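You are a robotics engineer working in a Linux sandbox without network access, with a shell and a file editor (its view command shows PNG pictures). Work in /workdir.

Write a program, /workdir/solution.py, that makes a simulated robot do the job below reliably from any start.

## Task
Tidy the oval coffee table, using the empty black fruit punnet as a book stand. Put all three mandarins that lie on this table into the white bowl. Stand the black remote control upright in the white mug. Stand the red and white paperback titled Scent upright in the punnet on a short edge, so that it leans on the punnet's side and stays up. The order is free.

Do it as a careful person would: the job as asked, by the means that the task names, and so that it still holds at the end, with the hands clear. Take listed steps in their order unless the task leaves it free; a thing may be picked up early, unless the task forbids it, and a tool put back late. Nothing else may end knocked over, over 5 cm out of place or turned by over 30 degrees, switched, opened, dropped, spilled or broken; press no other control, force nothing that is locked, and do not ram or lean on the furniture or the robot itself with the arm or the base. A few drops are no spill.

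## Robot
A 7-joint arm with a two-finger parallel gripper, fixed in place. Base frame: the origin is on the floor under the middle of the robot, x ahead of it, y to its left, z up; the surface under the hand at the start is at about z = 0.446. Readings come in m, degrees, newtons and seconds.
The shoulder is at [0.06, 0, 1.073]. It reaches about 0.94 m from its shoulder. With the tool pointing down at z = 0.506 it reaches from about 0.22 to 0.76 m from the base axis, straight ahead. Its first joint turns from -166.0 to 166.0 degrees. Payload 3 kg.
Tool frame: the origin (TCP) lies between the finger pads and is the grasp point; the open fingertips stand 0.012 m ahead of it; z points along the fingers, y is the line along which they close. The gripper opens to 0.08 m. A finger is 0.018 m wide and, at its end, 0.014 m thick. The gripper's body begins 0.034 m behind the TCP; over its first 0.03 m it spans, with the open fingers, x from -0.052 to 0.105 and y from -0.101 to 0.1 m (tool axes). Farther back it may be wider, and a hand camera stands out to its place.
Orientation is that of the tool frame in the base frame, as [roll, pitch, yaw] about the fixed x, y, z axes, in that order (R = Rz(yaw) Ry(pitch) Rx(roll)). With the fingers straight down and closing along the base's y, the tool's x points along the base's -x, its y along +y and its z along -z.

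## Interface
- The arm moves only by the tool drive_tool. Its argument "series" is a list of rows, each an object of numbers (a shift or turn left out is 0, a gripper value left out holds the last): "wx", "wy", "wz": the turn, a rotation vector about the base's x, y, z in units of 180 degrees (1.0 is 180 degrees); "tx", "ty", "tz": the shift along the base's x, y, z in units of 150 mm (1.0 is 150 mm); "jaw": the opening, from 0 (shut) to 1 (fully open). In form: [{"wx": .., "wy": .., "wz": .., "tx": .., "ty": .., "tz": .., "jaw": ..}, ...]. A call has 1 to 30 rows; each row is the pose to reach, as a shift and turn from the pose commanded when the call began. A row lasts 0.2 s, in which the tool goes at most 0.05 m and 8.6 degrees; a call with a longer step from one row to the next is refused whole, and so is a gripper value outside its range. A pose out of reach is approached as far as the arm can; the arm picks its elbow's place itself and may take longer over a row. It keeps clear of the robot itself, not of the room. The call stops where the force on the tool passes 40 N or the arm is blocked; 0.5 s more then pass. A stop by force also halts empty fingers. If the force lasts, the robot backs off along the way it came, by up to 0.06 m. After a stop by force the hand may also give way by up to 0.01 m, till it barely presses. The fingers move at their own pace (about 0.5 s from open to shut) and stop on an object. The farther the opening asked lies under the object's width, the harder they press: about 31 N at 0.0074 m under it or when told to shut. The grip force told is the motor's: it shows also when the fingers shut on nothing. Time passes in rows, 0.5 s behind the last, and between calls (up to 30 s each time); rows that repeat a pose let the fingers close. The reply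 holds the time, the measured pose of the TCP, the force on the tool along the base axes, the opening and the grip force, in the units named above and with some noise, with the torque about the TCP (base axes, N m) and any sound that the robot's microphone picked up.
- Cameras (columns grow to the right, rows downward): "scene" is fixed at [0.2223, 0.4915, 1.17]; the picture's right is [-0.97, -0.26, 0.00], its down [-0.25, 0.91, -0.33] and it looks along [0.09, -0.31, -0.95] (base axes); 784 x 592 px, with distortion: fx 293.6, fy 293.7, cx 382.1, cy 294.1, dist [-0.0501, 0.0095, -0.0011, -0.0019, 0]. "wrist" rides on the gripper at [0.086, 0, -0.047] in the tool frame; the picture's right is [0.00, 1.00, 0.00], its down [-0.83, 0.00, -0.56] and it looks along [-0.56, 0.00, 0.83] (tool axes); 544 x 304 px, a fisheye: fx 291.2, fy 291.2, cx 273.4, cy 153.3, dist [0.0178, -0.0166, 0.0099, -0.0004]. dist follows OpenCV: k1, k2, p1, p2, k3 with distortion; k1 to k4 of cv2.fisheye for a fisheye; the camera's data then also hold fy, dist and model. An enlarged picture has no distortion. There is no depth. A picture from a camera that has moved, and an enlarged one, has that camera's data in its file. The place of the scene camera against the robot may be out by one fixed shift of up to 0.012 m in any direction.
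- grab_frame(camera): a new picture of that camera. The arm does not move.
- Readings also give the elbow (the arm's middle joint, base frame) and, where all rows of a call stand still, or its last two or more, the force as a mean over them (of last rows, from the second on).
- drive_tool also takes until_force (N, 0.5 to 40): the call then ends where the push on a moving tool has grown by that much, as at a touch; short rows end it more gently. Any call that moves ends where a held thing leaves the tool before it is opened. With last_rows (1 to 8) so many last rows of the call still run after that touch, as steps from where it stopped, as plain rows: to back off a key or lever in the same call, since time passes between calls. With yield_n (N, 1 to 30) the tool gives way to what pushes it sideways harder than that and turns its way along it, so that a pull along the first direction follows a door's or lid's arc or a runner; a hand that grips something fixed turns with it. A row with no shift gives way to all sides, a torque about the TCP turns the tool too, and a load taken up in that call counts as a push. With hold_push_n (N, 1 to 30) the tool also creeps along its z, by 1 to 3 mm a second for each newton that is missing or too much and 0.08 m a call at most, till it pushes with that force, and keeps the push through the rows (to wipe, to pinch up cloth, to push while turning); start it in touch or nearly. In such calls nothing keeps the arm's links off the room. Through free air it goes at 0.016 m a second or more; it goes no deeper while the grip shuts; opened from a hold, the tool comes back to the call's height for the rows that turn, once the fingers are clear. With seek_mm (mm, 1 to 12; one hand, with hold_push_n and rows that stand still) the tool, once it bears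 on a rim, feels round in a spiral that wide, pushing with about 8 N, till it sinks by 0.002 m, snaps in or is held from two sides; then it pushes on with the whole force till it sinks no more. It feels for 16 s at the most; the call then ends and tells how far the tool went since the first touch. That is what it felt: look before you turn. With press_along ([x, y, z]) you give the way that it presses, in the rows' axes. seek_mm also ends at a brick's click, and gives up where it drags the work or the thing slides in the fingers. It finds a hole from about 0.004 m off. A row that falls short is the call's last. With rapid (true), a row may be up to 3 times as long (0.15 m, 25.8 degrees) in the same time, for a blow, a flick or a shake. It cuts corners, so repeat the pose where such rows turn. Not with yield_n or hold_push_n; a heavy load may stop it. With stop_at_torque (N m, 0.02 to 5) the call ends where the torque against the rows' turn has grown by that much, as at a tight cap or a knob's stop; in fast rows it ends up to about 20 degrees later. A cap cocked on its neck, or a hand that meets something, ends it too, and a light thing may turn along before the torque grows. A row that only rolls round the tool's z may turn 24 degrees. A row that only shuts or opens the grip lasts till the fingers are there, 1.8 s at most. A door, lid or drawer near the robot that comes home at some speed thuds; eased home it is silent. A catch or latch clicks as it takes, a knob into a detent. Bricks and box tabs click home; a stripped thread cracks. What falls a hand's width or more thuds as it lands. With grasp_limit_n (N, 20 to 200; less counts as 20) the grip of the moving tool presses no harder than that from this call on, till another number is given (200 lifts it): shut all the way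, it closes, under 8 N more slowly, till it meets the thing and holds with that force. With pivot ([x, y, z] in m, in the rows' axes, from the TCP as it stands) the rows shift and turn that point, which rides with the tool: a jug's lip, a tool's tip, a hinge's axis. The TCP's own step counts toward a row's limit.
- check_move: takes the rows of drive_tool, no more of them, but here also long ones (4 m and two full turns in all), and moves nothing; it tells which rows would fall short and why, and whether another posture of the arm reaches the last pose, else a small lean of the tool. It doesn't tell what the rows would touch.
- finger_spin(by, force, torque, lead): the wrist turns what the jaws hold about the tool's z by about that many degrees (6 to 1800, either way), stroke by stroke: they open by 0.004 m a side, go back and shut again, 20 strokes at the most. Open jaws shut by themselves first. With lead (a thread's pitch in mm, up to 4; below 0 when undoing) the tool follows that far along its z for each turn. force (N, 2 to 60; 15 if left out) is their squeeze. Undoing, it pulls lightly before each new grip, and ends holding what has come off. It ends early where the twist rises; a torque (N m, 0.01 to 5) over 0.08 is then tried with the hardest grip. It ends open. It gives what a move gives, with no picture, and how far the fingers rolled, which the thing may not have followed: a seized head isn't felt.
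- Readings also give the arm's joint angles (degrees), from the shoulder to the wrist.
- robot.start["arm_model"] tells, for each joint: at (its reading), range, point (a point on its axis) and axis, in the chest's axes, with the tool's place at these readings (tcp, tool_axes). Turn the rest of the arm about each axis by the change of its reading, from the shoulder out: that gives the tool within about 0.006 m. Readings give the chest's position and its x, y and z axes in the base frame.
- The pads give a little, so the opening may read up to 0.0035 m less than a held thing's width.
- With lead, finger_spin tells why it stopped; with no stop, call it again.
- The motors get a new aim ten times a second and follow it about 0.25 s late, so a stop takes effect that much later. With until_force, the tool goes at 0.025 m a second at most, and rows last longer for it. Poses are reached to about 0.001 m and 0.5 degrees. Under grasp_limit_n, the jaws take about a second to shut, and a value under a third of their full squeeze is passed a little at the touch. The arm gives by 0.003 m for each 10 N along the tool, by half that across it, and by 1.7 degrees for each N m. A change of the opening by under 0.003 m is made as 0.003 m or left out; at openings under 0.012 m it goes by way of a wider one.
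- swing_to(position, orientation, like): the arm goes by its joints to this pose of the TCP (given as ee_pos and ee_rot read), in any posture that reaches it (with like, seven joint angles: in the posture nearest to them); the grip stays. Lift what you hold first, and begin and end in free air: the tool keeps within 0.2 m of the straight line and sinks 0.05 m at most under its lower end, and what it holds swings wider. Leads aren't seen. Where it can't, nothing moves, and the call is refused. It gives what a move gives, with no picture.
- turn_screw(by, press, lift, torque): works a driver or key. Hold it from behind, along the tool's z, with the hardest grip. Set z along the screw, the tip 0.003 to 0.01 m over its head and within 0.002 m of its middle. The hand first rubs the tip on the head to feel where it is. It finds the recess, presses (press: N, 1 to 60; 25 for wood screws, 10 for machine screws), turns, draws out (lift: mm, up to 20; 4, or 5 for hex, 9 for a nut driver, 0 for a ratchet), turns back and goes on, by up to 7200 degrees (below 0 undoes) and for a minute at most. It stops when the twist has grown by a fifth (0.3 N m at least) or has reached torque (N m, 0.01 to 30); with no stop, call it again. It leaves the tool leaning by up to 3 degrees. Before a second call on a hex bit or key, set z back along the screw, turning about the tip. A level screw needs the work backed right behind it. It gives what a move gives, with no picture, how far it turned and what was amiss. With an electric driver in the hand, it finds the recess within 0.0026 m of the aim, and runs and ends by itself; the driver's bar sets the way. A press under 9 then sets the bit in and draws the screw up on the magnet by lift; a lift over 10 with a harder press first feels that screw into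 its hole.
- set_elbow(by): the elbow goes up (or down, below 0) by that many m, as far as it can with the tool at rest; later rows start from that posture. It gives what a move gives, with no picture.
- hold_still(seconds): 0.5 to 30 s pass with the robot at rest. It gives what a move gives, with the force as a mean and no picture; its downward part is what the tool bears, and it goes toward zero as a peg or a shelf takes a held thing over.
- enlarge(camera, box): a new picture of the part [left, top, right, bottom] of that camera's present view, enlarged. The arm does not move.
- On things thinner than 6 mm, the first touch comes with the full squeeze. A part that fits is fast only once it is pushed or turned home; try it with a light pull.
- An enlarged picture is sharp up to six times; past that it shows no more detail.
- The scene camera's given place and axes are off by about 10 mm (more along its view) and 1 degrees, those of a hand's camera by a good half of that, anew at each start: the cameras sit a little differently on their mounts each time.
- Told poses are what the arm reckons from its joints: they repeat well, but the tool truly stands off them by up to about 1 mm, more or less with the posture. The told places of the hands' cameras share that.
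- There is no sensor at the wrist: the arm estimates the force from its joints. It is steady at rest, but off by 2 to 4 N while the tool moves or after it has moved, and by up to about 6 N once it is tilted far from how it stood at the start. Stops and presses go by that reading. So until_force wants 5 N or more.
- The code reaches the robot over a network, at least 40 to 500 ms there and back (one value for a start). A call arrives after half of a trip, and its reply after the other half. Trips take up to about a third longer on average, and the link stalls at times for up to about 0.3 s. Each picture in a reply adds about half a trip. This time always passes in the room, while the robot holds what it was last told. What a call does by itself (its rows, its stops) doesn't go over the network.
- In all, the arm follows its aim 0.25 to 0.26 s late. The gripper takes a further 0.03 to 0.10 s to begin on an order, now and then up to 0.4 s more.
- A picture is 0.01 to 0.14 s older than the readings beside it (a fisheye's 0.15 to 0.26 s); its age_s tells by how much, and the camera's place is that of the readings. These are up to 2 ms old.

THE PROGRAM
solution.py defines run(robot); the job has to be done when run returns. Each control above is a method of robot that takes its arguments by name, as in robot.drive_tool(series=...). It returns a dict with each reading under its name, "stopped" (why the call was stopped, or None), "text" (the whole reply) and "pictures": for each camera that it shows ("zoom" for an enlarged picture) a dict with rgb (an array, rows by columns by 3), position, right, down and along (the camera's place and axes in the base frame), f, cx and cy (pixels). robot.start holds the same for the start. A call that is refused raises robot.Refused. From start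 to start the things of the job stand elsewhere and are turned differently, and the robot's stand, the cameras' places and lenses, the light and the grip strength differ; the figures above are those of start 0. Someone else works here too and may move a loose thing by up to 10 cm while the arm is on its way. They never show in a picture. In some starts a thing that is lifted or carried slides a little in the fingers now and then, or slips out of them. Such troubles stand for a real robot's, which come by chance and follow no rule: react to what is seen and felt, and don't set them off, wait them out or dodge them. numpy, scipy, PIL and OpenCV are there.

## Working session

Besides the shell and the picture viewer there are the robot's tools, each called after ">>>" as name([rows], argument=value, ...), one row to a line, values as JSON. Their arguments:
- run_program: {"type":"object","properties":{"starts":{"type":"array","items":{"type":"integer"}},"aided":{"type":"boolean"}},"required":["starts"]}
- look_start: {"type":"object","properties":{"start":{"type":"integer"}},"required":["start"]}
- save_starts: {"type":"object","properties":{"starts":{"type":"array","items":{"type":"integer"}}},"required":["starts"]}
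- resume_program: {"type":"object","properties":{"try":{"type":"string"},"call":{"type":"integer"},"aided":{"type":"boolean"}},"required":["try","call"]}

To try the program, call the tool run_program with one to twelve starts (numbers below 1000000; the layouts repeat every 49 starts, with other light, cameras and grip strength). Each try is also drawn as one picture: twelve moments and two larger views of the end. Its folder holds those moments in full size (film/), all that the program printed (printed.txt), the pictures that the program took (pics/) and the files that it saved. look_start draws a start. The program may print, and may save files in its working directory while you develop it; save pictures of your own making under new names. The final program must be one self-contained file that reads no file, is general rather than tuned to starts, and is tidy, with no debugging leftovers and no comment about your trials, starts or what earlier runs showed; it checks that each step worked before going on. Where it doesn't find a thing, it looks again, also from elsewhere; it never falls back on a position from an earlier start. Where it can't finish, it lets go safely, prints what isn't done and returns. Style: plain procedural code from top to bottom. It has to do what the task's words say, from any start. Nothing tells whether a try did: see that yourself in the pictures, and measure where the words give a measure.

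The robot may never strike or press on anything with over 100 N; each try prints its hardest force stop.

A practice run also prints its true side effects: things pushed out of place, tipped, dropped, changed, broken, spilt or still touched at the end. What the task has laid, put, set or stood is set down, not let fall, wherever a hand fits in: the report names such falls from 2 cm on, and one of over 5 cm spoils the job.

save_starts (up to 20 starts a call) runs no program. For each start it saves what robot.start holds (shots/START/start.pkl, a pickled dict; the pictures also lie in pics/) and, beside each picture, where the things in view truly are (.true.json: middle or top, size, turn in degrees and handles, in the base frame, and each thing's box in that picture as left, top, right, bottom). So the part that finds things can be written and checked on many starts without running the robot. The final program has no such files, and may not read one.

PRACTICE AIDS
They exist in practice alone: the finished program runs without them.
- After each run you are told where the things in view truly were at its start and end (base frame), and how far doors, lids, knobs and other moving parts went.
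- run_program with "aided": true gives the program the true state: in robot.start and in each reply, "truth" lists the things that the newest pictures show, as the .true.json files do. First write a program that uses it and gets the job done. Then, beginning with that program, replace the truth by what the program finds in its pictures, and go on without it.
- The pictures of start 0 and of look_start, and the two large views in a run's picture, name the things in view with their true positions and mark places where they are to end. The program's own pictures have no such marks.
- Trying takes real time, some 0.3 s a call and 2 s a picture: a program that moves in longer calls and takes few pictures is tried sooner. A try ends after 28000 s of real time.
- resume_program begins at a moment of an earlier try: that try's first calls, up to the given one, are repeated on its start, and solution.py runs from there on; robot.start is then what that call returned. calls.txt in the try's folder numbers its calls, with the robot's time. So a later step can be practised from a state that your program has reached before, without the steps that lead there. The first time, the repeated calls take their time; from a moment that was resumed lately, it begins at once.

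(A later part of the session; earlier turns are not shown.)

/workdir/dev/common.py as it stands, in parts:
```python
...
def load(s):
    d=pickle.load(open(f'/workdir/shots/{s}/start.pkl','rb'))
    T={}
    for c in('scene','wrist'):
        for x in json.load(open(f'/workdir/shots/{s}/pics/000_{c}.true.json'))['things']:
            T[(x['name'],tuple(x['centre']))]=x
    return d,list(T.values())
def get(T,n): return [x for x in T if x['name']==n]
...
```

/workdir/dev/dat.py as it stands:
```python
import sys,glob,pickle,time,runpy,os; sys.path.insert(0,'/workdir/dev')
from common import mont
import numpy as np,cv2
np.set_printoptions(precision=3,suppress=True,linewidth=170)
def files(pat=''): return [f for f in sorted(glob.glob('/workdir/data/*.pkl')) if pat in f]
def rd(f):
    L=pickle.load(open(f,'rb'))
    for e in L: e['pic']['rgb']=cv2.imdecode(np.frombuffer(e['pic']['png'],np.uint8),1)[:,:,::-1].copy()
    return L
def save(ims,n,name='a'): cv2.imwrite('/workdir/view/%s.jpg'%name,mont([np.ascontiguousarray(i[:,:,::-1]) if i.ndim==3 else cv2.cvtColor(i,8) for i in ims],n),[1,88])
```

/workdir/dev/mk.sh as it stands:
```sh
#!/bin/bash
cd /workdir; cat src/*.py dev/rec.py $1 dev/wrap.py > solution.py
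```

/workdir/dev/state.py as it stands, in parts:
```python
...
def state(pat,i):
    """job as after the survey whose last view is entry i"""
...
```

```bash
cd /workdir && sed -n 1,360p src/60_handle.py
```

```text
# ---------------------------------------------------------------- handling, whatever the thing

def outward(job, place):
    return heading(place - job["arm"]["shoulder"])


def close_in(job, name, ways, detail, opening, load=NOTHING, but=()):
    """Go to the first pose of the best of ways(job, name, detail), and fit that way to a look from there."""
    balls, unfit = hand_balls(opening, load), []
    for _ in range(5):
        options = [way for way in ways(job, name, detail) if way[2] not in unfit]
        plan = choose(job, options, balls, obstacles(job, name, *but))
        if not plan or len(load) and job["opening"] < opening / 2:
            return None
        if load is NOTHING and abs(job["opening"] - opening) > 0.002:
            set_jaws(job, opening)
        before = job["things"][name][0]
        if not travel(job, plan["joints"][0], obstacles(job), load):
            unfit.append(plan["note"])
        elif not look_at(job, name, load):
            return None
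        elif np.linalg.norm(job["things"][name][0] - before) < 0.015:
            if ways in (mug_ways, rake_ways):
                job["droop"] = remote_droop(job, *detail[:2])
            unfit.append(plan["note"])
            options = [way for way in ways(job, name, detail) if way[2] == plan["note"]]
            plan = choose(job, options, balls, obstacles(job, name, *but), 0.002, from_here=True)
            if plan:
                return plan
    return None


def ease_to(job, *poses):
    """A slow move that ends if the hand meets something. The joints' friction can feign one touch, but not two."""
    return all(any(drive(job, [pose], 0.025, until_force=force) for force in (GUARD, TOUCH)) for pose in poses)


def feel_down(job, pose, reach):
    """Go down from just over the pose till the hand or its load bears on something. False if it doesn't."""
    return ease_to(job, raised(pose, 0.004)) and not drive(job, [raised(pose, -reach)], 0.004, until_force=TOUCH)


def withdraw(job, opening, by=0.07):
    set_jaws(job, opening)
    drive(job, [backed(job["aim"], 0.03)], 0.04) and drive(job, [backed(job["aim"], by - 0.03)])


def holds(job, width):
    return abs(job["opening"] - width) < 0.3 * width


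def take(job, poses, width, force):
    """Go along these poses and shut the fingers. If the thing isn't in them then, let go and come back."""
    opening = job["opening"]
    if drive(job, poses[:-1]) and ease_to(job, poses[-1]):
        set_jaws(job, 0, force)
        if holds(job, width):
            return True
        job["missed"].append(poses[-1])
    withdraw(job, opening)
    return False


def lower_into(job, name, ways, held, width, load, reach, but=()):
    """Lower the load into this vessel. Gives the plan if it got down; where the vessel doesn't show then, it looks anew."""
    places = []
    while len(places) < 3 and holds(job, width):
        plan = close_in(job, name, ways, held, width + 0.007, load, but)
        if not plan or not holds(job, width) or not drive(job, plan["poses"][:1]):
            return None
        hover, over, down = plan["poses"][:3]
        unmoved = any(np.linalg.norm(job["things"][name][0] - place) < 0.005 for place in places)
        places.append(job["things"][name][0])
        ease_to(job, over) and feel_down(job, down, reach)
        if holds(job, width) and job["pose"][0][2] < down[0][2] + 0.025 and (unmoved or still_there(job, name, load)):
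            return plan
        drive(job, [pose for pose in (over, hover) if pose[0][2] > job["aim"][0][2]], 0.05)
        if unmoved:
            return None
    return None


def put_back(job, plan, grasp, width, load):
    """Lay what the hand still holds where it was taken, along the plan's way from its pose number `grasp` on."""
    if not holds(job, width):
        return
    if travel(job, plan["joints"][-1], obstacles(job), load):
        drive(job, plan["poses"][:grasp:-1], 0.08) and ease_to(job, raised(plan["poses"][grasp], 0.002))
        drive(job, plan.get("way out", []), 0.04)
    else:
        ease_to(job, raised(job["aim"], plan["poses"][grasp][0][2] - job["aim"][0][2]))
    withdraw(job, max(width + 0.03, job["opening"]))


# ---------------------------------------------------------------- mandarins and bowl

def loose_mandarins(job):
    bowl = job["things"]["bowl"][0]
    return [name for name, (place, _) in job["things"].items()
            if name.startswith("mandarin") and np.linalg.norm((place - bowl)[:2]) > 0.045]


def placed_mandarins(job):
    return [name for name in job["things"] if name.startswith("mandarin") and name not in loose_mandarins(job)]


def upright_hands(job, place):
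    """Orientations for the tool over this place: turned every way, and leaning for more reach or room."""
    out = outward(job, place)
    leans = [(tilt, 0) for tilt in (0, 10, 18, 26, 33)] + list(product((20, 35, 50), (-100, -65, -30, 30, 65, 100)))
    return [(0.01 * tilt + 0.4 * (aside != 0), tool_axes(out + np.radians(facing), np.radians(tilt), out + np.radians(aside)))
            for facing in range(0, 360, 15) for tilt, aside in leans]


def mandarin_ways(job, name, _):
    place = job["things"][name][0]
    ways = []
    for i, (cost, axes) in enumerate(upright_hands(job, place)):
        for short in (0.0, 0.005):
            across = axes[:, 0] * (axes[:, 0] @ unit(outward(job, place)))
            pose = place + UP * (MANDARIN - 0.001) - axes[:, 2] * 0.004 - across * short, axes
            if lowest_tip(pose, 0.066) > place[2] + 0.003:
                ways.append((cost + 200 * short + abs(axes[2, 1]),
                             [backed(pose, 0.11), backed(pose, 0.04), pose, backed(raised(pose, 0.02), 0.06)], (i, short)))
    return ways


def bowl_ways(job, name, _):
    """Ways to let a mandarin go just over a free seat by the bowl's wall."""
    bowl = job["things"][name][0]
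    inside = [job["things"][other][0] + UP * MANDARIN for other in placed_mandarins(job)]
    hands = upright_hands(job, bowl)
    axes = np.array([hand[1] for hand in hands])
    lifts = np.arange(0.002, 0.021, 0.002)
    corners = np.array([(x, side * y, z) for x in (-0.009, 0, 0.009) for side in (-1, 1)
                        for y, z in ((0.025, 0.012), (0.038, 0.012), (0.041, -0.004), (0.046, -0.018))])
    offsets = np.arange(0.016 + 0.005 * len(inside), 0.0345, 0.001)
    ways = []
    for bearing in range(0, 360, 15):
        seats = bowl + unit(np.radians(bearing)) * offsets[:, None] + UP * np.interp(offsets, *BOWL_SEAT)[:, None]
        seats = [seat for seat in seats if all(np.linalg.norm(seat - other) > 2 * MANDARIN - 0.001 for other in inside)]
        if not seats:
            continue
        tcp = seats[0] + UP * lifts[:, None, None] - axes[:, :, 2] * 0.004
        points = carried(tcp, axes, corners) - bowl
        radius = np.hypot(points[..., 0], points[..., 1])
        clear = (points[..., 2] > BOWL_RIM + 0.002) | (radius < np.interp(points[..., 2], *BOWL_INSIDE)) | (radius > 0.063)
        for other in inside:
            clear &= np.linalg.norm(points + bowl - other, axis=-1) > MANDARIN + 0.001
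        clear = clear.all(-1) & (gaps(carried(tcp, axes, HAND), HAND[:, 3], [block(bowl, 0, bowl[2] + BOWL_RIM, 0.06)]) > 0.004)
        for i in np.flatnonzero(clear.any(0)):
            lift = np.argmax(clear[:, i])
            pose = tcp[lift, i], axes[i]
            hover = backed((bowl + UP * 0.05, axes[i]), 0.13)
            ways.append((hands[i][0] + 80 * lifts[lift] + 100 * (seats[0] - bowl)[2],
                         [hover, raised(pose, 0.04), pose], (bearing, i)))
    return ways


def mandarin_to_bowl(job, name):
    load = np.array([(0, 0, 0.004, MANDARIN)])
    inside = placed_mandarins(job)
    if not choose(job, bowl_ways(job, "bowl", None), hand_balls(0.05), obstacles(job, "bowl", name, *inside)):
        return
    pick = close_in(job, name, mandarin_ways, None, 0.066)
    if not pick or not take(job, pick["poses"][:3], 2 * MANDARIN, 20):
        return
    del job["things"][name]
    plan = drive(job, pick["poses"][3:], 0.08) and lower_into(job, "bowl", bowl_ways, None, 2 * MANDARIN, load, 0.0, inside)
    if not plan:
        return put_back(job, pick, 2, 2 * MANDARIN, load)
    set_jaws(job, job["opening"] + 0.008)
    drive(job, plan["poses"][1:2], 0.04) and drive(job, plan["poses"][:1])


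def hook_ways(job, name, _):
    """Ways to roll a mandarin nearer with the far one of the wide open fingers."""
    place = job["things"][name][0]
    ways = []
    for skew, tilt, side, behind in product((0, -15, 15, -30, 30), (12, 16, 20, 24), (-1, 1), (25, 35, 45, 60, 75)):
        out, angle = outward(job, place) + np.radians(skew), np.radians(behind)
        axes = tool_axes(out + side * np.pi / 2, np.radians(tilt), out)
        edge = place + UP * (MANDARIN - 0.001) + (unit(out) * np.sin(angle) + UP * np.cos(angle)) * (MANDARIN + 0.002)
        hook = edge - axes[:, 1] * np.sign(axes[:, 1] @ unit(out)) * WIDEST / 2 - axes[:, 2] * 0.012, axes
        room = lowest_tip(hook, WIDEST) - place[2] - 0.003
        end = hook[0] - unit(out) * 0.05 - UP * min(room, 0.012), axes
        path = np.array([place + UP * MANDARIN - unit(out) * back for back in (0.02, 0.04, 0.06)])
        if room > 0 and gaps(path, MANDARIN, obstacles(job, name)) > 0.004:
            ways.append((abs(skew) / 30 - behind / 15, [backed(hook, 0.11), raised(hook, 0.025), hook, end, raised(end, 0.07)],
                         (skew, tilt, side, behind)))
    return ways


def hook_mandarin(job, name):
    plan = close_in(job, name, hook_ways, None, WIDEST)
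    if plan:
        if drive(job, plan["poses"][:2]):
            ease_to(job, plan["poses"][2])
            drive(job, plan["poses"][3:4], 0.025, until_force=2 * GUARD)
        drive(job, [raised(job["aim"], 0.07)], 0.08)


def bowl_too_far(job):
    """By how much the bowl has to come nearer for the hand to reach all its seats."""
    bowl = job["things"]["bowl"][0]
    out = outward(job, bowl)
    ways = [(1000 * shift, [(bowl + UP * 0.048 + unit(out) * (0.016 - shift), tool_axes(out + facing, 0.35, out))], shift)
            for shift in np.arange(0, 0.2, 0.004) for facing in (0, np.pi)]
    plan = choose(job, ways, hand_balls(0.05), [])
    return plan["note"] if plan else 0.0


def free_goals(job, goals):
    """Those of these goals (cost, place) to which the bowl can slide in a straight line, each with its number."""
    blocks = obstacles(job, "bowl", *placed_mandarins(job))
    return [(i, cost, goal) for i, (cost, goal) in enumerate(goals) if beyond_edge(job["table"], goal) < -0.035
            and gaps(np.linspace(job["things"]["bowl"][0], goal, 6)[1:] + UP * 0.01, 0.06, blocks) > 0.002]


def pull_ways(job, name, detail):
    """Ways to pinch the bowl's near wall, coming down with that opening, and slide it to one of these goals."""
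    bowl, (opening, goals) = job["things"][name][0], detail
    ways = []
    for (i, cost, goal), skew, tilt, side in product(free_goals(job, goals), range(-60, 61, 20), (12, 17, 22), (-1, 1)):
        out = outward(job, bowl) + np.radians(skew)
        axes = tool_axes(out + side * np.pi / 2, np.radians(tilt), out)
        wall = bowl - unit(out) * 0.055 + UP * (BOWL_RIM - 0.001)
        astride = wall + axes[:, 1] * np.sign(axes[:, 1] @ unit(out)) * (0.01 - opening / 2), axes
        pinch = wall - unit(out) * (opening / 2 - 0.012), axes
        hover = backed((bowl - unit(out) * 0.05 + UP * 0.05, axes), 0.11)
        crowded = max(-gaps((wall + unit(out) * 0.012)[None], 0.01, obstacles(job, name)), 0)
        ways.append((cost + abs(skew) / 40 + abs(tilt - 17) / 15 + 200 * crowded,
                     [hover, raised(astride, 0.03), astride, pinch, (wall + goal - bowl, axes)], (i, skew, tilt, side)))
    return ways


def slide_bowl(job, goals):
    """Slide the bowl by its wall to the best of these goals. False if there is no way."""
    for opening in (0.024, 0.05, WIDEST):
        plan = close_in(job, "bowl", pull_ways, (opening, goals), opening, but=placed_mandarins(job))
        if plan:
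            break
    else:
        return False
    if drive(job, plan["poses"][:2]) and ease_to(job, plan["poses"][2]):
        steps = [between(*plan["poses"][2:4], share) + (opening + (0.016 - opening) * share,) for share in np.linspace(0, 1, 9)[1:]]
        drive(job, steps, 0.03) and set_jaws(job, 0, 20)
        if 0.001 < job["opening"] < 0.008:
            drive(job, plan["poses"][4:], 0.025, until_force=2 * GUARD)
    withdraw(job, max(job["opening"], 0.022))
    return True


def pull_bowl(job, name):
    bowl, shift = job["things"][name][0], bowl_too_far(job) + 0.004
    slide_bowl(job, [(2 * abs(skew), bowl - unit(outward(job, bowl) + skew) * shift / np.cos(skew))
                     for skew in np.radians((0, -20, 20, -40, 40, -55, 55))])


def push_ways(job, name, goals):
    """Ways to push the bowl to one of these goals, with the edges of both fingers or with the back of one."""
    bowl = job["things"][name][0]
    ways = []
    for (i, cost, goal), tilt, facing in product(free_goals(job, goals), (0, 10, 20, 30), (0, 90, 180, 270)):
        course = heading(goal - bowl)
        axes = tool_axes(course + np.radians(facing), np.radians(tilt), course)
        finger = axes[:, 1] * np.round(axes[:, 1] @ unit(course)) * 0.032
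        behind = UP * 0.052 - unit(course) * 0.066 - finger
        begin = bowl + behind - unit(course) * 0.008, axes
        hover = backed((bowl + UP * 0.05 - unit(course) * 0.03, axes), 0.13)
        ways.append((cost + abs(tilt - 15) / 20 + facing % 180 / 120,
                     [hover, backed(begin, 0.04), begin, (goal + behind, axes)], (i, tilt, facing)))
    return ways


def return_bowl(job, name):
    """Bring the bowl back to where it stood, or else to a place in line with that from where it can be pushed there."""
    home = job["bowl home"]
    near = [(0, home)] + [(60 * far, home + unit(angle) * far) for far in (0.012, 0.026) for angle in ROUND[::12]]
    in_line = [(10 * far, home - unit(outward(job, home)) * far) for far in (0.04, 0.07, 0.1, 0.13)]
    for goals in (near, [goal for goal in in_line if np.linalg.norm(goal[1] - job["things"][name][0]) > 0.015]):
        plan = close_in(job, name, push_ways, goals, 0.05, but=placed_mandarins(job))
        if plan:
            drive(job, plan["poses"][:2]) and ease_to(job, *plan["poses"][2:])
            back = job["aim"][0] + unit(heading(plan["poses"][2][0] - plan["poses"][3][0])) * 0.015, job["aim"][1]
            drive(job, [back], 0.04) and drive(job, [backed(back, 0.07)])
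        if plan or slide_bowl(job, goals):
            return


# ---------------------------------------------------------------- flat things

def lying(name, place, yaw):
    """The frame in the middle of a flat thing that lies here: x toward its head end, z up."""
    return place + UP * HALF[name][2], turn(UP * yaw)


def standing(name, foot, face, end):
    """Its frame when it stands on this spot with that end up and its front toward that heading."""
    return foot + UP * HALF[name][0], np.stack([UP * end, np.cross(unit(face), UP * end), unit(face)], 1)


def flat_balls(name, grip=(np.zeros(3), np.eye(3))):
    """Balls along the outline of a flat thing, in its own frame or in that of the tool that has this grip on it."""
    half = HALF[name] - 0.008
    xs, ys = np.linspace(-half[0], half[0], 9), np.linspace(-half[1], half[1], int(half[1] / 0.012) + 1)
    points = np.array([(x, y, 0) for x in xs for y in ys if x in xs[[0, -1]] or y in ys[[0, -1]]])
    return np.column_stack([(points - grip[0]) @ grip[1], np.full(len(points), 0.011)])


def slide_gaps(job, name, places, yaws):
    """The gap between a flat thing and the other things, at each of these places."""
    balls = flat_balls(name)
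    return gaps(carried(places + UP * HALF[name][2], turn(np.outer(yaws, UP)), balls), balls[:, 3], obstacles(job, name))


def close_in_to_slide(job, name, goals, slides, ways, grips, opening):
    """Get ready to slide a flat thing to the best goal (cost, place and yaw, detail) at which it can be grasped."""
    options = []
    for i, (cost, goal, _) in enumerate(goals):
        there = dict(job, things={**job["things"], name: goal})
        options += [(cost + way[0], way[1], i) for way in ways(there, name, grips)]
    for _ in range(8):
        grasp = choose(job, options, hand_balls(0.06), obstacles(job, name), 0.012)
        plan = grasp and close_in(job, name, slides, goals[grasp["note"]][2], opening)
        if plan or not grasp:
            return plan
        options = [option for option in options if option[2] != grasp["note"]]
    return None


# ---------------------------------------------------------------- remote and mug

def slide_paths(job, name, goal):
    """Clear paths of frames on which the remote can slide to the goal, each with its cost."""
    place, yaw = job["things"][name]
    share = np.linspace(0, 1, 9)
    early, late = np.minimum(2 * share, 1), np.maximum(2 * share - 1, 0)
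    least = wrap(goal[1] - yaw)
    paths = []
    for i, (shift, spin) in enumerate(((share, share), (early, late), (late, early))):
        for j, angle in enumerate((least, least - 2 * np.pi * np.sign(least))[:1 + (abs(least) > 2)]):
            places, yaws = place + (goal[0] - place) * shift[:, None], yaw + angle * spin
            gap = slide_gaps(job, name, places, yaws)
            if gap[1:].min() > min(gap[0], 0.012) - 0.002:
                cost = 0.1 * i + 0.3 * abs(angle) + 3 * np.linalg.norm(goal[0] - place) + 20 * max(0.03 - gap[1:].min(), 0)
                paths.append((cost, [lying(name, *spot) for spot in zip(places, yaws)], (i, j)))
    return paths


def slide_ways(job, name, goal):
    """Ways to slide the remote over the table, held by its sides; for more reach, the far finger draws it in."""
    ways = []
    for (cost, frames, path), facing, tilt, along, (roll, short) in product(
            slide_paths(job, name, goal), (0, np.pi), (0, -20, 20, -35, 35), (0, -0.03, 0.03, -0.065, 0.065),
            ((0, 0), (0.13, -0.014), (-0.13, 0.014))):
        axes = turn(np.array([roll, 0, 0])) @ tool_axes(facing, np.radians(tilt), facing)
        grip = np.array([along, short, 0.0025 - HALF[name][2] - lowest_tip((np.zeros(3), axes), WIDEST)]), axes
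```

```bash
cd /workdir && sed -n 361,712p src/60_handle.py; cat src/70_run.py
```

```text
        poses = [joined(frame, grip) for frame in frames]
        hover = backed(joined(frames[0], (np.zeros(3), axes)), 0.15)
        ways.append((cost + abs(tilt) / 35 + 15 * abs(along) + 20 * abs(roll), [hover, backed(poses[0], 0.035)] + poses,
                     (path, facing, tilt, along, roll)))
    return ways


def turn_remote(job, grips):
    """Slide and turn the remote till it lies right for one of these grips."""
    place, yaw = job["things"]["remote"]
    spots = [place] + [place + unit(angle) * far for far in (0.04, 0.08, 0.13, 0.19) for angle in ROUND[::16]]
    goals = []
    for goal in product([spot for spot in spots if beyond_edge(job["table"], spot) < -0.07], yaw + ROUND[::8]):
        costs = [path[0] for path in slide_paths(job, "remote", goal)]
        if costs:
            goals.append((min(costs), goal, goal))
    plan = close_in_to_slide(job, "remote", goals, slide_ways, remote_ways, grips, WIDEST)
    if plan and take(job, plan["poses"][:3], REMOTE_WIDTH, 20):
        drive(job, [raised(pose, 0.001) for pose in plan["poses"][2:]], 0.06)
        withdraw(job, 0.06)


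def remote_grip(end, pitch):
    """A slanting grip near one end, such that the hand slants the other way once the remote hangs upright."""
    axes = tool_axes(np.pi * (end < 0), np.radians(90 - pitch), np.pi * (end > 0))
    return np.array([end * 0.045, 0, 0.002 - HALF["remote"][2] - lowest_tip((np.zeros(3), axes), 0)]), axes


def remote_droop(job, end, pitch):
    """By how many degrees the held remote has turned in the fingers, from how its two edges run in a picture."""
    view, (place, tool) = take_view(job), job["pose"]
    along, eye = -end * tool @ remote_grip(end, pitch)[1][0], camera(job, view)[0]
    middle = place + tool[:, 2] * 0.005 + along * np.linspace(0.012, 0.08, 40)[:, None]
    widths = np.linspace(*np.mgrid[0.018:0.026:0.0002, 0.015:0.028:0.0002].reshape(2, -1, 1), 40, axis=1)
    planes = []
    for across in (tool[:, 1], -tool[:, 1]):
        lines = middle + widths * across
        (inner, seen), (outer, also) = (colours(job, view, lines + across * side) for side in (-0.0005, 0.0005))
        edge = lines[np.argmax((np.tanh((inner - outer) @ DARK / 2) * seen * also).sum(1))]
        planes.append(np.cross(edge[0] - eye, edge[-1] - eye))
    runs = np.cross(*planes)
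    return np.clip(np.degrees(np.arctan(np.cross(runs, along) @ tool[:, 1] / (runs @ along))), -12, 22)


def mug_ways(job, name, held):
    ways, grip = [], remote_grip(held[0], held[1] - job["droop"])
    for face in range(0, 360, 15):
        pose = joined(standing("remote", job["things"][name][0] + UP * MUG_FLOOR, np.radians(face), held[0]), grip)
        ways.append((0, [raised(pose, MUG_RIM + 0.025), raised(pose, 0.05), pose, backed(pose, 0.05)], face))
    return [way for way in ways if gaps(carried(*way[1][2], HAND), HAND[:, 3], obstacles(job)) > 0.005]


def remote_ways(job, name, grips):
    frame = lying(name, *job["things"][name])
    ways = []
    for cost, end, pitch in grips:
        pose = joined(frame, remote_grip(end, pitch))
        ways.append((cost, [backed(raised(pose, 0.06), 0.05), backed(pose, 0.035), pose, raised(pose, 0.06)], (end, pitch)))
    return ways


def pick_remote(job, target, ways, *details):
    """Take up the remote in a grip that suits these ways to the target. None if it was only turned, or not got."""
    grips, job["droop"] = [], 0.0
    for end, pitch in product((1, -1), (42, 48, 55, 63, 72, 80)):
        balls = hand_balls(0.06, flat_balls("remote", remote_grip(end, pitch)))
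        plan = choose(job, ways(job, target, (end, pitch, *details)), balls, obstacles(job, target, "remote"), 0.007)
        if plan:
            grips.append((plan["cost"], end, pitch))
    liked = [grip for grip in grips if grip[1] > 0 or target != "mug"]
    if liked and not choose(job, remote_ways(job, "remote", liked), hand_balls(0.066), obstacles(job, "remote")):
        calls = job["reply"]
        turn_remote(job, sorted(liked)[:2])
        if job["reply"] is not calls:
            return None
        liked = grips
    pick = close_in(job, "remote", remote_ways, liked, 0.066)
    if not pick or not take(job, pick["poses"][:3], REMOTE_WIDTH, 200):
        return None
    del job["things"]["remote"]
    drive(job, pick["poses"][3:], 0.06)
    return dict(pick, load=flat_balls("remote", remote_grip(*pick["note"])))


def remote_to_mug(job, _):
    pick = pick_remote(job, "mug", mug_ways)
    if pick and lower_into(job, "mug", mug_ways, pick["note"], REMOTE_WIDTH, pick["load"], 0.008):
        job["things"]["upright remote"] = job["things"]["mug"]
        withdraw(job, 0.064, 0.09)
    elif pick:
        put_back(job, pick, 2, REMOTE_WIDTH, pick["load"])


def rake_moves(job, name):
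    """For each free course (cost, course, length), the shortest roll into the fingers' reach, and a first part of it."""
    place, blocks = job["things"][name][0], obstacles(job, name)
    moves = []
    for course in outward(job, place) + np.radians(np.arange(80, 281, 20)):
        for far in (0.04, 0.07, 0.1, 0.13, 0.17):
            path = place + unit(course) * np.linspace(0.02, far + 0.02, 9)[:, None]
            if gaps(path + UP * MANDARIN, MANDARIN, blocks) < 0.008 or beyond_edge(job["table"], path[-1]) > -0.05:
                continue
            there = dict(job, things={**job["things"], name: (place + unit(course) * far, 0.0)})
            if choose(job, mandarin_ways(there, name, None)[::7], hand_balls(0.066), blocks, 0.01):
                moves += [(8 * far, course, far + 0.015)] + [(8 * far + 1.5, course, 0.045)] * (far > 0.04)
                break
    return moves


def rake_ways(job, name, held):
    """Ways to roll a mandarin along with the flat of the remote's free end."""
    end, pitch, moves = held
    place = job["things"][name][0]
    ways = []
    for (cost, course, far), front, lean, aside in product(moves, (0, np.pi), (0, 9, 18), range(-60, 61, 10)):
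        foot = place - unit(course) * (MANDARIN + HALF["remote"][2] + 0.008)
        frame = standing("remote", foot, course + front, end)
        frame = swung(frame, foot + UP * 0.018, unit(course) * np.radians(aside))
        frame = swung(frame, place + UP * MANDARIN, unit(course + np.pi / 2) * np.radians(lean))
        frame = raised(frame, place[2] + 0.004 - frame[0][2] + np.abs(frame[1][2]) @ HALF["remote"])
        behind = joined(frame, remote_grip(end, pitch - job["droop"]))
        rolled = [(behind[0] + unit(course) * (far + 0.008) * share, behind[1]) for share in (0.5, 1)]
        ways.append((cost + lean / 15 + abs(aside) / 40,
                     [raised(behind, 0.08), raised(behind, 0.045), behind, *rolled, raised(rolled[1], 0.07)],
                     (course, far, front, lean, aside)))
    return ways


def rake_mandarin(job, name):
    """Bring a mandarin that the fingers can't get at into their reach, with the remote to lengthen them."""
    moves = rake_moves(job, name)
    pick = pick_remote(job, name, rake_ways, moves)
    if not pick:
        return
    plan = close_in(job, name, rake_ways, (*pick["note"], moves), REMOTE_WIDTH, pick["load"])
    if plan and drive(job, plan["poses"][:2], 0.08):
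        ease_to(job, *plan["poses"][2:5])
        drive(job, [raised(job["aim"], 0.07)], 0.06)
        job["things"][name] = job["things"][name][0] + (job["aim"][0] - plan["poses"][2][0]) * (1, 1, 0), 0.0
    put_back(job, pick, 2, REMOTE_WIDTH, pick["load"])


# ---------------------------------------------------------------- book and punnet

def book_grip(end, side, aside, skew):
    """A grip on the covers by one short edge, that far aside of its middle, pointing along the book but for the skew."""
    ahead = np.pi * (end > 0) + np.radians(skew)
    return end * np.array([HALF["book"][0] - BITE, aside, 0]), tool_axes(ahead + side * np.pi / 2, np.pi / 2, ahead)


def punnet_ways(job, name, held):
    place, yaw = job["things"][name]
    ways = []
    for wall, front in product((-np.pi / 2, np.pi / 2), (0, np.pi)):
        side = unit(yaw + wall)
        foot = place + UP * PUNNET_FLOOR + side * BOOK_FOOT
        pose = joined(standing("book", foot, yaw + wall + front, held[0]), book_grip(*held))
        at_wall = pose[0] + side * BOOK_SLIDE, pose[1]
        leaning = swung(at_wall, foot + side * (BOOK_SLIDE + HALF["book"][2]), np.cross(UP, side) * BOOK_LEAN)
        ways.append((0.3 * (front == 0) + 2 * beyond_edge(job["table"], foot + side * 0.2),
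                     [raised(pose, PUNNET_RIM + 0.025), raised(pose, 0.05), pose, at_wall, leaning, backed(leaning, 0.07)],
                     (wall, front)))
    return ways


def book_grips(job):
    """The grips in which the book can be stood in the punnet, each with its cost."""
    corner = HALF["book"][1] - BITE
    bites = [(0, skew) for skew in (0, -14, 14)] + [(way * corner, way * skew) for way in (-1, 1) for skew in range(0, 100, 14)]
    grips = []
    for end, side, bite in product((1, -1), (1, -1), bites):
        held = end, side, *bite
        plan = choose(job, punnet_ways(job, "punnet", held), hand_balls(0.05), obstacles(job, "box", *BOOKS))
        if plan:
            grips.append((plan["cost"] + (end < 0) + 8 * abs(bite[0]), held))
    return grips


def scoop_ways(job, name, grips):
    """Ways to get a finger under the part that overhangs, raise the book on its far edge and stand it up."""
    place, yaw = job["things"][name]
    frame = lying(name, place, yaw)
    corners = place + np.array(list(product((-1, 1), (-1, 1), (0,)))) * HALF[name] @ frame[1].T
    ways = []
    for cost, held in grips:
        flat = joined(frame, book_grip(*held))
        ahead, below = flat[1][:, 2], flat[0] - UP * HALF[name][2]
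        hinge = np.cross(UP, ahead)
        room = beyond_edge(job["table"], below + ahead * 0.007 + np.outer((-0.009, 0.009), hinge)).min()
        if room < 0.01:
            continue
        near, far = below - ahead * BITE, below + ahead * ((corners - below) @ ahead).max()
        for pitch in np.radians((20, 28, 36)):
            lifted = swung(flat, far, hinge * pitch)
            under = swung(flat, near, hinge * pitch)[0] + turn(hinge * pitch) @ UP * 0.014, lifted[1]
            back = under[0] - ahead * 0.05, under[1]
            hover = backed(swung(flat, near, hinge * np.radians(55)), 0.16)
            lifts = [raised(swung(flat, far, hinge * angle), 0.012) for angle in np.linspace(pitch, np.pi / 2, 5)]
            ways.append((cost + 2 * pitch + 80 * max(0.022 - room, 0),
                         [hover, back, under, lifted, *lifts, raised(lifts[-1], 0.05)], (held, pitch)))
    return ways


def shove_path(job, lie, leg):
    """Places and yaws of the book on a push: (edge, skew, bend) so far, or till its middle is that near the table's edge."""
    (quarter, skew, bend), far, margin = leg
    yaws = lie[1] + bend * np.arange(0, far, 0.002)
    places = lie[0] + np.cumsum(unit(yaws + np.radians(90 * quarter + skew)) * 0.002, 0)
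    beyond = beyond_edge(job["table"], places)
    end = np.argmax(np.append(beyond > np.clip(beyond[0] + 0.001, -margin, -0.03), True))
    return places[:end], yaws[:end]


def shove_ways(job, name, leg):
    """Ways to push the book with both fingertips against one of its edges."""
    quarter, skew, bend = leg[0]
    places, yaws = shove_path(job, job["things"][name], leg)
    if len(places) < 2:
        return []
    frames = [lying(name, places[i], yaws[i]) for i in np.linspace(0, len(places) - 1, 7).astype(int)]
    normal, (depth, width) = quarter * np.pi / 2, np.roll(HALF[name][:2], quarter)
    ways = []
    for facing, tilt, aside in product((0, np.pi), (0, -15, 15, -28, 30), (0, -0.016, 0.016)):
        along = aside - depth * np.tan(np.radians(skew)) - 0.008 * bend
        if abs(along) < width - 0.046:
            axes = tool_axes(normal + facing, np.radians(tilt), normal)
            tips = unit(normal + np.pi / 2) * along - unit(normal) * (depth + 0.009) - axes[:, 2] * 0.008, axes
            tips = raised(tips, 0.005 - HALF[name][2] - lowest_tip(tips, 0))
            begin = joined(frames[0], (tips[0] - unit(normal) * 0.015, axes))
            hover = backed(joined(frames[0], (-unit(normal) * 0.03, axes)), 0.2)
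            ways.append((abs(tilt) / 25 + 25 * abs(aside),
                         [hover, backed(begin, 0.04), begin] + [joined(frame, tips) for frame in frames], (facing, tilt, aside)))
    return ways


def shoves(job, name, lie, stops):
    """Clear pushes (cost, where the book then lies, leg) for each of these stops (cost, length, margin)."""
    found = []
    for style, (cost, far, margin) in product(product(range(4), (0, -10, 10, -20, 20), (0, -4, 4)), stops):
        places, yaws = shove_path(job, lie, (style, far, margin))
        at_edge = len(places) < far / 0.002 - 1
        if len(places) > 2 and at_edge == (margin < 0.06):
            gap = slide_gaps(job, name, places[::5], yaws[::5])
            if gap.min() > min(gap[0], 0.012) - 0.002:
                cost += abs(style[1]) / 25 + abs(style[2]) / 10 + 0.004 * len(places)
                found.append((cost, (places[-1], yaws[-1]), (style, far, margin)))
    return found


def shove_book(job, name, grips):
    """Push the book till it overhangs the table where it can be grasped, or first to a place from where that works."""
    overhangs = [(0, 0.3, 0.056), (0.2, 0.3, 0.047), (0.8, 0.3, 0.039)]
    detours = [(0, far, 0.065) for far in (0.07, 0.16)]
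    for stops in (overhangs, detours):
        goals = [goal for goal in shoves(job, name, job["things"][name], stops)
                 if choose(job, shove_ways(job, name, goal[2]), hand_balls(0.07), obstacles(job, name))]
        if stops is detours:
            goals = [(cost + then[0], then[1], leg) for cost, lie, leg in goals for then in shoves(job, name, lie, overhangs[1:2])[::2]]
        calls = job["reply"]
        plan = close_in_to_slide(job, name, goals, shove_ways, scoop_ways, grips, 0.07)
        if plan:
            poses = plan["poses"]
            drive(job, poses[:2]) and ease_to(job, poses[2]) and drive(job, poses[3:], 0.025, until_force=2 * GUARD)
            back = job["aim"][0] + unit(heading(poses[-3][0] - poses[-1][0])) * 0.008, job["aim"][1]
            drive(job, [back, backed(back, 0.02)], 0.04) and drive(job, [backed(back, 0.07)])
        if job["reply"] is not calls:
            return


def scoop_book(job, name, grips):
    """Get the lying book into the fingers. None if it was only pushed, or not got."""
    if not choose(job, scoop_ways(job, name, grips), hand_balls(0.055), obstacles(job, name)):
        return shove_book(job, name, grips)
    pick = close_in(job, name, scoop_ways, grips, 0.055)
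    if not pick:
        return None
    poses, pitch = pick["poses"], pick["note"][1]
    bow = 2 * np.linalg.norm(poses[3][0] - poses[2][0]) * np.tan(pitch / 4)
    steps = [backed(between(*poses[2:4], share), bow * share * (1 - share)) + (0.055 - 0.033 * share,)
             for share in np.linspace(0, 1, 13)]
    if drive(job, poses[:2]) and ease_to(job, poses[2]) and drive(job, steps[1:], 0.04):
        set_jaws(job, 0, 200)
        if holds(job, BOOK_WIDTH):
            return {**pick, "way out": steps[::-1] + [poses[1]]}
    drive(job, [poses[2] + (0.055,), poses[1]], 0.04) and drive(job, poses[:1])
    return None


def top_ways(job, name, grips):
    """Ways to take the book by its upper end where it stands on the table or leans on something."""
    place, yaw = job["things"][name]
    frame = job["fallen"][1:] if name == "fallen book" else standing("book", place, yaw + np.pi / 2, 1)
    ways = []
    for cost, held in grips:
        pose = joined(frame, book_grip(*held))
        if pose[1][2, 2] < -0.35 and lowest_tip(pose, 0.045) > job["table"]["place"][2] + 0.02:
            ways.append((cost + abs(held[3]) / 30, [backed(raised(pose, 0.06), 0.07), backed(pose, 0.055), backed(pose, 0.04), pose,
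                                                    raised(pose, 0.06)], (held,)))
    return ways


def drag_ways(job, name, _):
    """Ways to draw the fallen book off what it lies on, with the fingertips on its cover."""
    _, middle, axes = job["fallen"]
    balls, height = flat_balls("book"), job["table"]["place"][2]
    flat = carried(middle, axes, balls) * (1, 1, 0) + UP * (height + HALF["book"][2])
    ways = []
    for course, far in product(ROUND[::8], (0.05, 0.09, 0.14, 0.2)):
        shift = unit(course) * far
        gap = np.array([gaps(flat + np.linspace(0 * shift, shift, 9)[:, None], balls[:, 3], [one]) for one in obstacles(job, name)])
        cost = 8 * far + 100 * (np.minimum(gap[:, 0], 0.01) - np.minimum(gap, 0.01).min(1)).sum() + 100 * max(0.02 - gap[:, -1].min(), 0)
        spot = middle + axes @ np.append(unit(course) @ axes[:, :2] * 0.025, HALF["book"][2])
        for facing, tilt in product(ROUND[::18], (0, 0.35)[:2 * int(beyond_edge(job["table"], middle + shift) < -0.07)]):
            touch = backed((spot, tool_axes(facing, tilt, outward(job, spot))), 0.014)
            ways.append((cost + 3 * tilt, [backed(touch, 0.18), raised(touch, 0.03), touch, (touch[0] + shift, touch[1])],
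                         (course, far, facing, tilt)))
    return ways


def drag_book(job, name):
    plan = close_in(job, name, drag_ways, None, 0.016)
    if plan:
        if drive(job, plan["poses"][:2]) and not ease_to(job, raised(plan["poses"][2], -0.015)):
            end = job["aim"][0] + plan["poses"][3][0] - plan["poses"][2][0], job["aim"][1]
            drive(job, [end], 0.03, hold_push_n=GUARD)
        drive(job, [raised(job["pose"], 0.08)], 0.08)


def book_to_punnet(job, name):
    grips = book_grips(job)
    if name == "fallen book" and not choose(job, top_ways(job, name, grips), hand_balls(0.045), obstacles(job, name)):
        return drag_book(job, name)
    if name in ("standing book", "fallen book"):
        pick = close_in(job, name, top_ways, grips, 0.045)
        pick = pick and take(job, pick["poses"][:4], BOOK_WIDTH, 200) and pick
    else:
        pick = scoop_book(job, name, grips)
    if not pick:
        return
    del job["things"][name]
    held = pick["note"][0]
    load = flat_balls("book", book_grip(*held))
    plan = drive(job, pick["poses"][4:], 0.1) and lower_into(job, "punnet", punnet_ways, held, BOOK_WIDTH, load, 0.012, ["box"])
    if not plan:
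        return put_back(job, pick, 3, BOOK_WIDTH, load)
    place, yaw = job["things"]["punnet"]
    job["things"]["upright book"] = place + unit(yaw + plan["note"][0]) * 0.06, yaw
    lifted = [raised(pose, job["pose"][0][2] - plan["poses"][2][0][2] + 0.003) for pose in plan["poses"][2:5]]
    drive(job, lifted + [raised(lifted[-1], -0.002)], 0.02)
    for opening in (0.021, 0.028):
        set_jaws(job, opening)
    withdraw(job, 0.05)


# ---------------------------------------------------------------- the job

def next_steps(job):
    """What is still to do, as steps with the name of the thing that each moves, in the order to try them."""
    things, loose = job["things"], loose_mandarins(job)
    loose.sort(key=lambda name: np.linalg.norm(things[name][0] - things["bowl"][0]))
    steps = [(mandarin_to_bowl, name) for name in loose]
    if loose and bowl_too_far(job):
        steps.insert(len(steps) if placed_mandarins(job) else 0, (pull_bowl, "bowl"))
    for name in loose:
        if not choose(job, mandarin_ways(job, name, None), hand_balls(0.066), obstacles(job, name)):
            steps += [(hook_mandarin, name)] + [(rake_mandarin, name)] * ("remote" in things)
    if not loose and np.linalg.norm(things["bowl"][0] - job["bowl home"]) > 0.036:
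        steps.append((return_bowl, "bowl"))
    flat = [(remote_to_mug, "remote")] * ("remote" in things) + [(book_to_punnet, name) for name in BOOKS & set(things) - {"upright book"}]
    if things.keys() & {"standing book", "fallen book"}:
        return flat[::-1] + steps
    return steps + (flat[::-1] if loose else flat)


def do_a_step(job, tried):
    """Carry out the first of the next steps for which there is a way, those often tried last. False if there is none."""
    steps = [(sum(step == old and np.linalg.norm(job["things"][name][0] - place) < 0.02 for old, place in tried), step, name)
             for step, name in next_steps(job)]
    before = job["reply"]
    for count, step, name in sorted(steps, key=lambda entry: entry[0] // 2):
        if count < 4:
            place = job["things"][name][0]
            step(job, name)
            if job["reply"] is not before:
                tried.append((step, place))
                return True
    return False


def shortfalls(job):
    """What the last look shows not to be as asked."""
    things, inside = job["things"], len(placed_mandarins(job))
    checks = [(inside == 3, f"only {inside} of the three mandarins can be seen in the bowl"),
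              ("upright remote" in things, "the remote is not seen standing in the mug"),
              ("upright book" in things, "the paperback is not seen standing in the punnet"),
              (np.linalg.norm(things["bowl"][0] - job["bowl home"]) < 0.05, "the bowl is not back in its place")]
    return [text for good, text in checks if not good]


def run(robot):
    job = {"robot": robot, "arm": build_arm(robot.start), "things": {}, "missed": [], "camera slip": np.zeros(6)}
    note_reply(job, robot.start)
    if not first_survey(job):
        print("Nothing is done, for these were not found:", ", ".join(name for name in STANDING if name not in job["things"]))
        return
    job["bowl home"], tried = job["things"]["bowl"][0], []
    while len(tried) < 30 and do_a_step(job, tried):
        survey(job)
    left = shortfalls(job)
    print("Not done: " + "; ".join(left) + "." if left else "The job is done.")
```

```bash
cd /workdir && ls runs/030_start31 runs/030_start31/pics | head -60; cat dev/state.py; cat dev/see.py | head -80; cat dev/mkres.py
```

```text
runs/030_start31:
calls.txt
film
film.png
log.pkl
log.txt
pics
printed.txt
solution.py

runs/030_start31/pics:
285_wrist.json
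285_wrist.png
288_wrist.json
288_wrist.png
291_wrist.json
291_wrist.png
294_wrist.json
294_wrist.png
297_wrist.json
297_wrist.png
302_wrist.json
302_wrist.png
305_wrist.json
305_wrist.png
309_wrist.json
309_wrist.png
313_wrist.json
313_wrist.png
316_wrist.json
316_wrist.png
323_wrist.json
323_wrist.png
332_wrist.json
332_wrist.png
335_wrist.json
335_wrist.png
339_wrist.json
339_wrist.png
342_wrist.json
342_wrist.png
346_wrist.json
346_wrist.png
349_wrist.json
349_wrist.png
353_wrist.json
353_wrist.png
358_wrist.json
358_wrist.png
361_wrist.json
361_wrist.png
exec(open('/workdir/dev/see.py').read())
import resource
class Stop(Exception): pass
class Rob:
    Refused=KeyError
    def __getattr__(s,n):
        def f(**k): raise Stop(n)
        return f
def state(pat,i):
    """job as after the survey whose last view is entry i"""
    L=rd(files(pat)[0]); e=L[i]; i%=len(L); st=pickle.load(open('/workdir/shots/0/start.pkl','rb'))
    job={'robot':Rob(),'arm':build_arm(st),'missed':[],'camera slip':e['slip'],'table':e['table'],'things':{}}
    V=[mk(job,x) for x in L[i-2:i+1]]; job['mount']=V[0]['mount']
    if i+1<len(L): job['things']=dict(L[i+1]['things'])
    else: find_missing(job,V)
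    note_reply(job,st); job['bowl home']=[x for x in L if 'bowl' in x.get('things',{})][0]['things']['bowl'][0]
    return job,V,L
def mem(): return resource.getrusage(resource.RUSAGE_SELF).ru_maxrss//1024
exec(open('/workdir/dev/dat.py').read())
cv2.setNumThreads(1)
for _f in sorted(glob.glob('/workdir/src/*.py')): exec(compile(open(_f).read(),_f,'exec'))
def mk(job,e):
    job['pose']=e['pose']; job['opening']=e['opening']; return make_view(job,e['pic'],e['load'])
def rgb(v): return np.uint8(np.clip((np.exp(v['image'][...,:3])-16)*(0.4+0.8*v['clear'][...,None]),0,255))
def true_things(T,z):
    th={}; k=0
    for x in T:
        if 'yaw' not in x: continue
        n=x['name']; c=np.array(x['centre']); y=np.radians(x['yaw']); foot=np.array([c[0],c[1],z]); flat=x.get('tilt',0)<20 or x.get('tilt',0)>160
        if n=='rice bowl': th['bowl']=foot,y
        if n=='mug': th['mug']=foot-unit(y)*0.0155,y
        if n=='fruit punnet': th['punnet']=foot+UP*CAKE_BOX,y
        if n=='television remote': th['remote' if flat else 'upright remote']=foot,y+np.pi/2
        if n=='paperback': th['book' if flat else 'upright book']=foot,y+np.pi
        if n=='mandarin': th['mandarin %d'%k]=c-UP*0.0205,0.0; k+=1
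    return th
def setup(f):
    """job calibrated on the first views, with the true table height as the touch"""
    L=rd(f); job={'camera slip':np.zeros(6),'table':L[0]['table'],'things':{}}
    c='/tmp/slip_'+os.path.basename(f)+'.npy'
    if os.path.exists(c): job['camera slip']=np.load(c); return L,job
    V=[mk(job,e) for e in L if e['tag'] in('rough','first')]; calibrate(job,V); t=job['table']
    z=level_height(job,V,level_grid(t['place'],t['yaw'],t['half']*0.7,0.003),0.03,0.001)
    job['camera slip'][:3]+=(t['place'][2]-z)*V[-1]['pose'][1][2]; np.save(c,job['camera slip'])
    return L,job
def overlay(job,v,name,fits,size=110,zoom=3,h=0.05):
    u=pixels(job,v,fits[0][0]+UP*h); im=cv2.resize(cv2.getRectSubPix(rgb(v),(size,size),u.astype(float)),None,fx=zoom,fy=zoom,interpolation=cv2.INTER_CUBIC)
    for (p,y),col in zip(fits,((0,255,0),(0,128,255))):
        for part in SHAPES.get(kind(name),[]):
            for q in (pixels(job,v,silhouette(part,p[None],y,camera(job,v)[0],48)[0][0])-u+size/2)*zoom: cv2.circle(im,tuple(np.int32(np.clip(q,-9,9999)).tolist()),1,col,-1)
    return im
def fixed_things(L):
    c,y=true_things(L[0]['truth'],L[0]['table']['place'][2])['punnet']; a=y+np.radians(71); g=lambda u,v:c-UP*CAKE_BOX+unit(a)*u+unit(a+np.pi/2)*v
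    return dict(punnet=(c,y),box=(g(0.021,-0.031),y+np.radians(4)),bottle=(g(0.68,0.175),0),vase=(g(0.82,0.02),0))
def ref_table(L):
    T=[x for e in L for x in e['truth'] if 'yaw' in x]; p=[x for x in T if x['name']=='fruit punnet'][0]; c=np.array(p['centre']); a=np.radians(p['yaw']+71)
    return dict(place=c-UP*0.086+unit(a)*0.495+unit(a+np.pi/2)*0.038,yaw=a+0.08,half=np.array([0.585,0.29]),bulge=pickle.load(open(files('020')[0],'rb'))[0]['table']['bulge'])
def newjob(L): return {'camera slip':np.zeros(6),'things':{},'arm':dict(shoulder=np.array([0.06,0,1.073]))}
def terr(job,t): return np.append((job['table']['place']-t['place'])@turn(UP*t['yaw'])*1000,np.degrees(wrap(job['table']['yaw']-t['yaw']))).round().astype(int)
def case(f):
    """job with true things, and three overviews from the start"""
    if os.path.basename(f)<'026':
        L,job=setup(f); E=[e for e in L if e['tag']=='first'][1:4]
    else:
        L=rd(f); L[0]['table']=ref_table(L); job=pickle.load(open('/tmp/job_'+os.path.basename(f),'rb')); E=[e for e in L if e['tag']=='first'][:3]
    T=fixed_things(L); T['tulips']=T['vase']; T.update(true_things(max([e['truth'] for e in E],key=len),job['table']['place'][2])); job['things']=T
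    return job,[mk(job,e) for e in E]
# mkres.py RUN CALL [extra.py]: a build that goes on from that call with the job as it was logged
import sys,pickle,base64,glob,os,re
run,call=sys.argv[1],int(sys.argv[2]); t=float([l for l in open('/workdir/runs/%s/calls.txt'%run) if l.split()[0]==str(call)][0].split()[1])
L=pickle.load(open('/workdir/runs/%s/log.pkl'%run,'rb')); e=([x for x in L[1:] if x['time']>t]+[L[-1]])[0]
st=pickle.load(open('/workdir/shots/%d/start.pkl'%(int(re.findall(r'start(\d+)',run)[0])%49),'rb')); st={k:v for k,v in st.items() if k!='pictures'}
S=dict(st=st,things=e['things'],table=e['table'],slip=e['slip'],home=[x for x in L if 'bowl' in x.get('things',{})][0]['things']['bowl'][0])
open('/tmp/res.py','w').write('''

import base64
def before_loop(job): survey(job)
%s
def run(robot):
    S=_pickle.loads(base64.b64decode(%r))
    job={"robot":robot,"arm":build_arm(S['st']),"things":S['things'],"missed":[],"camera slip":S['slip'],'table':S['table'],'bowl home':S['home']}
    note_reply(job,robot.hold_still(seconds=0.5)); job['mount']=take_view(job)['mount']; before_loop(job); tried=[]
    while len(tried)<8 and do_a_step(job,tried): survey(job)
    print(shortfalls(job))
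'''%(open(sys.argv[3]).read() if len(sys.argv)>3 else '',base64.b64encode(pickle.dumps(S))))
os.system('bash /workdir/dev/mk.sh /tmp/res.py')
```

```bash
cd /workdir && cat > /tmp/t1.py <<'E'
exec(open('/workdir/dev/state.py').read())
L=pickle.load(open('/workdir/runs/030_start31/log.pkl','rb'))
print(len(L), L[14].keys())
print([ (x['name'],x.get('centre'),x.get('yaw'),x.get('tilt')) for x in L[13]['truth'] if x['name']=='paperback'])
E
python /tmp/t1.py; cat dev/dat.py; ls data | tail -5
python - <<'E'
from PIL import Image
import glob
fs=sorted(glob.glob('/workdir/runs/030_start31/pics/*.png'))[-9:]
W=Image.new('RGB',(544*3,304*3))
for i,f in enumerate(fs): W.paste(Image.open(f),((i%3)*544,(i//3)*304))
W.save('/workdir/view/a.jpg',quality=90)
E
```

```text
21 dict_keys(['tag', 'pose', 'opening', 'truth', 'load', 'time', 'things', 'table', 'slip'])
[('paperback', [0.283, 0.415, 0.46], 108.0, 180)]
import sys,glob,pickle,time,runpy,os; sys.path.insert(0,'/workdir/dev')
from common import mont
import numpy as np,cv2
np.set_printoptions(precision=3,suppress=True,linewidth=170)
def files(pat=''): return [f for f in sorted(glob.glob('/workdir/data/*.pkl')) if pat in f]
def rd(f):
    L=pickle.load(open(f,'rb'))
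    for e in L: e['pic']['rgb']=cv2.imdecode(np.frombuffer(e['pic']['png'],np.uint8),1)[:,:,::-1].copy()
    return L
def save(ims,n,name='a'): cv2.imwrite('/workdir/view/%s.jpg'%name,mont([np.ascontiguousarray(i[:,:,::-1]) if i.ndim==3 else cv2.cvtColor(i,8) for i in ims],n),[1,88])
029_start319.pkl
029_start371.pkl
029_start41.pkl
029_start42.pkl
029_start446.pkl
```

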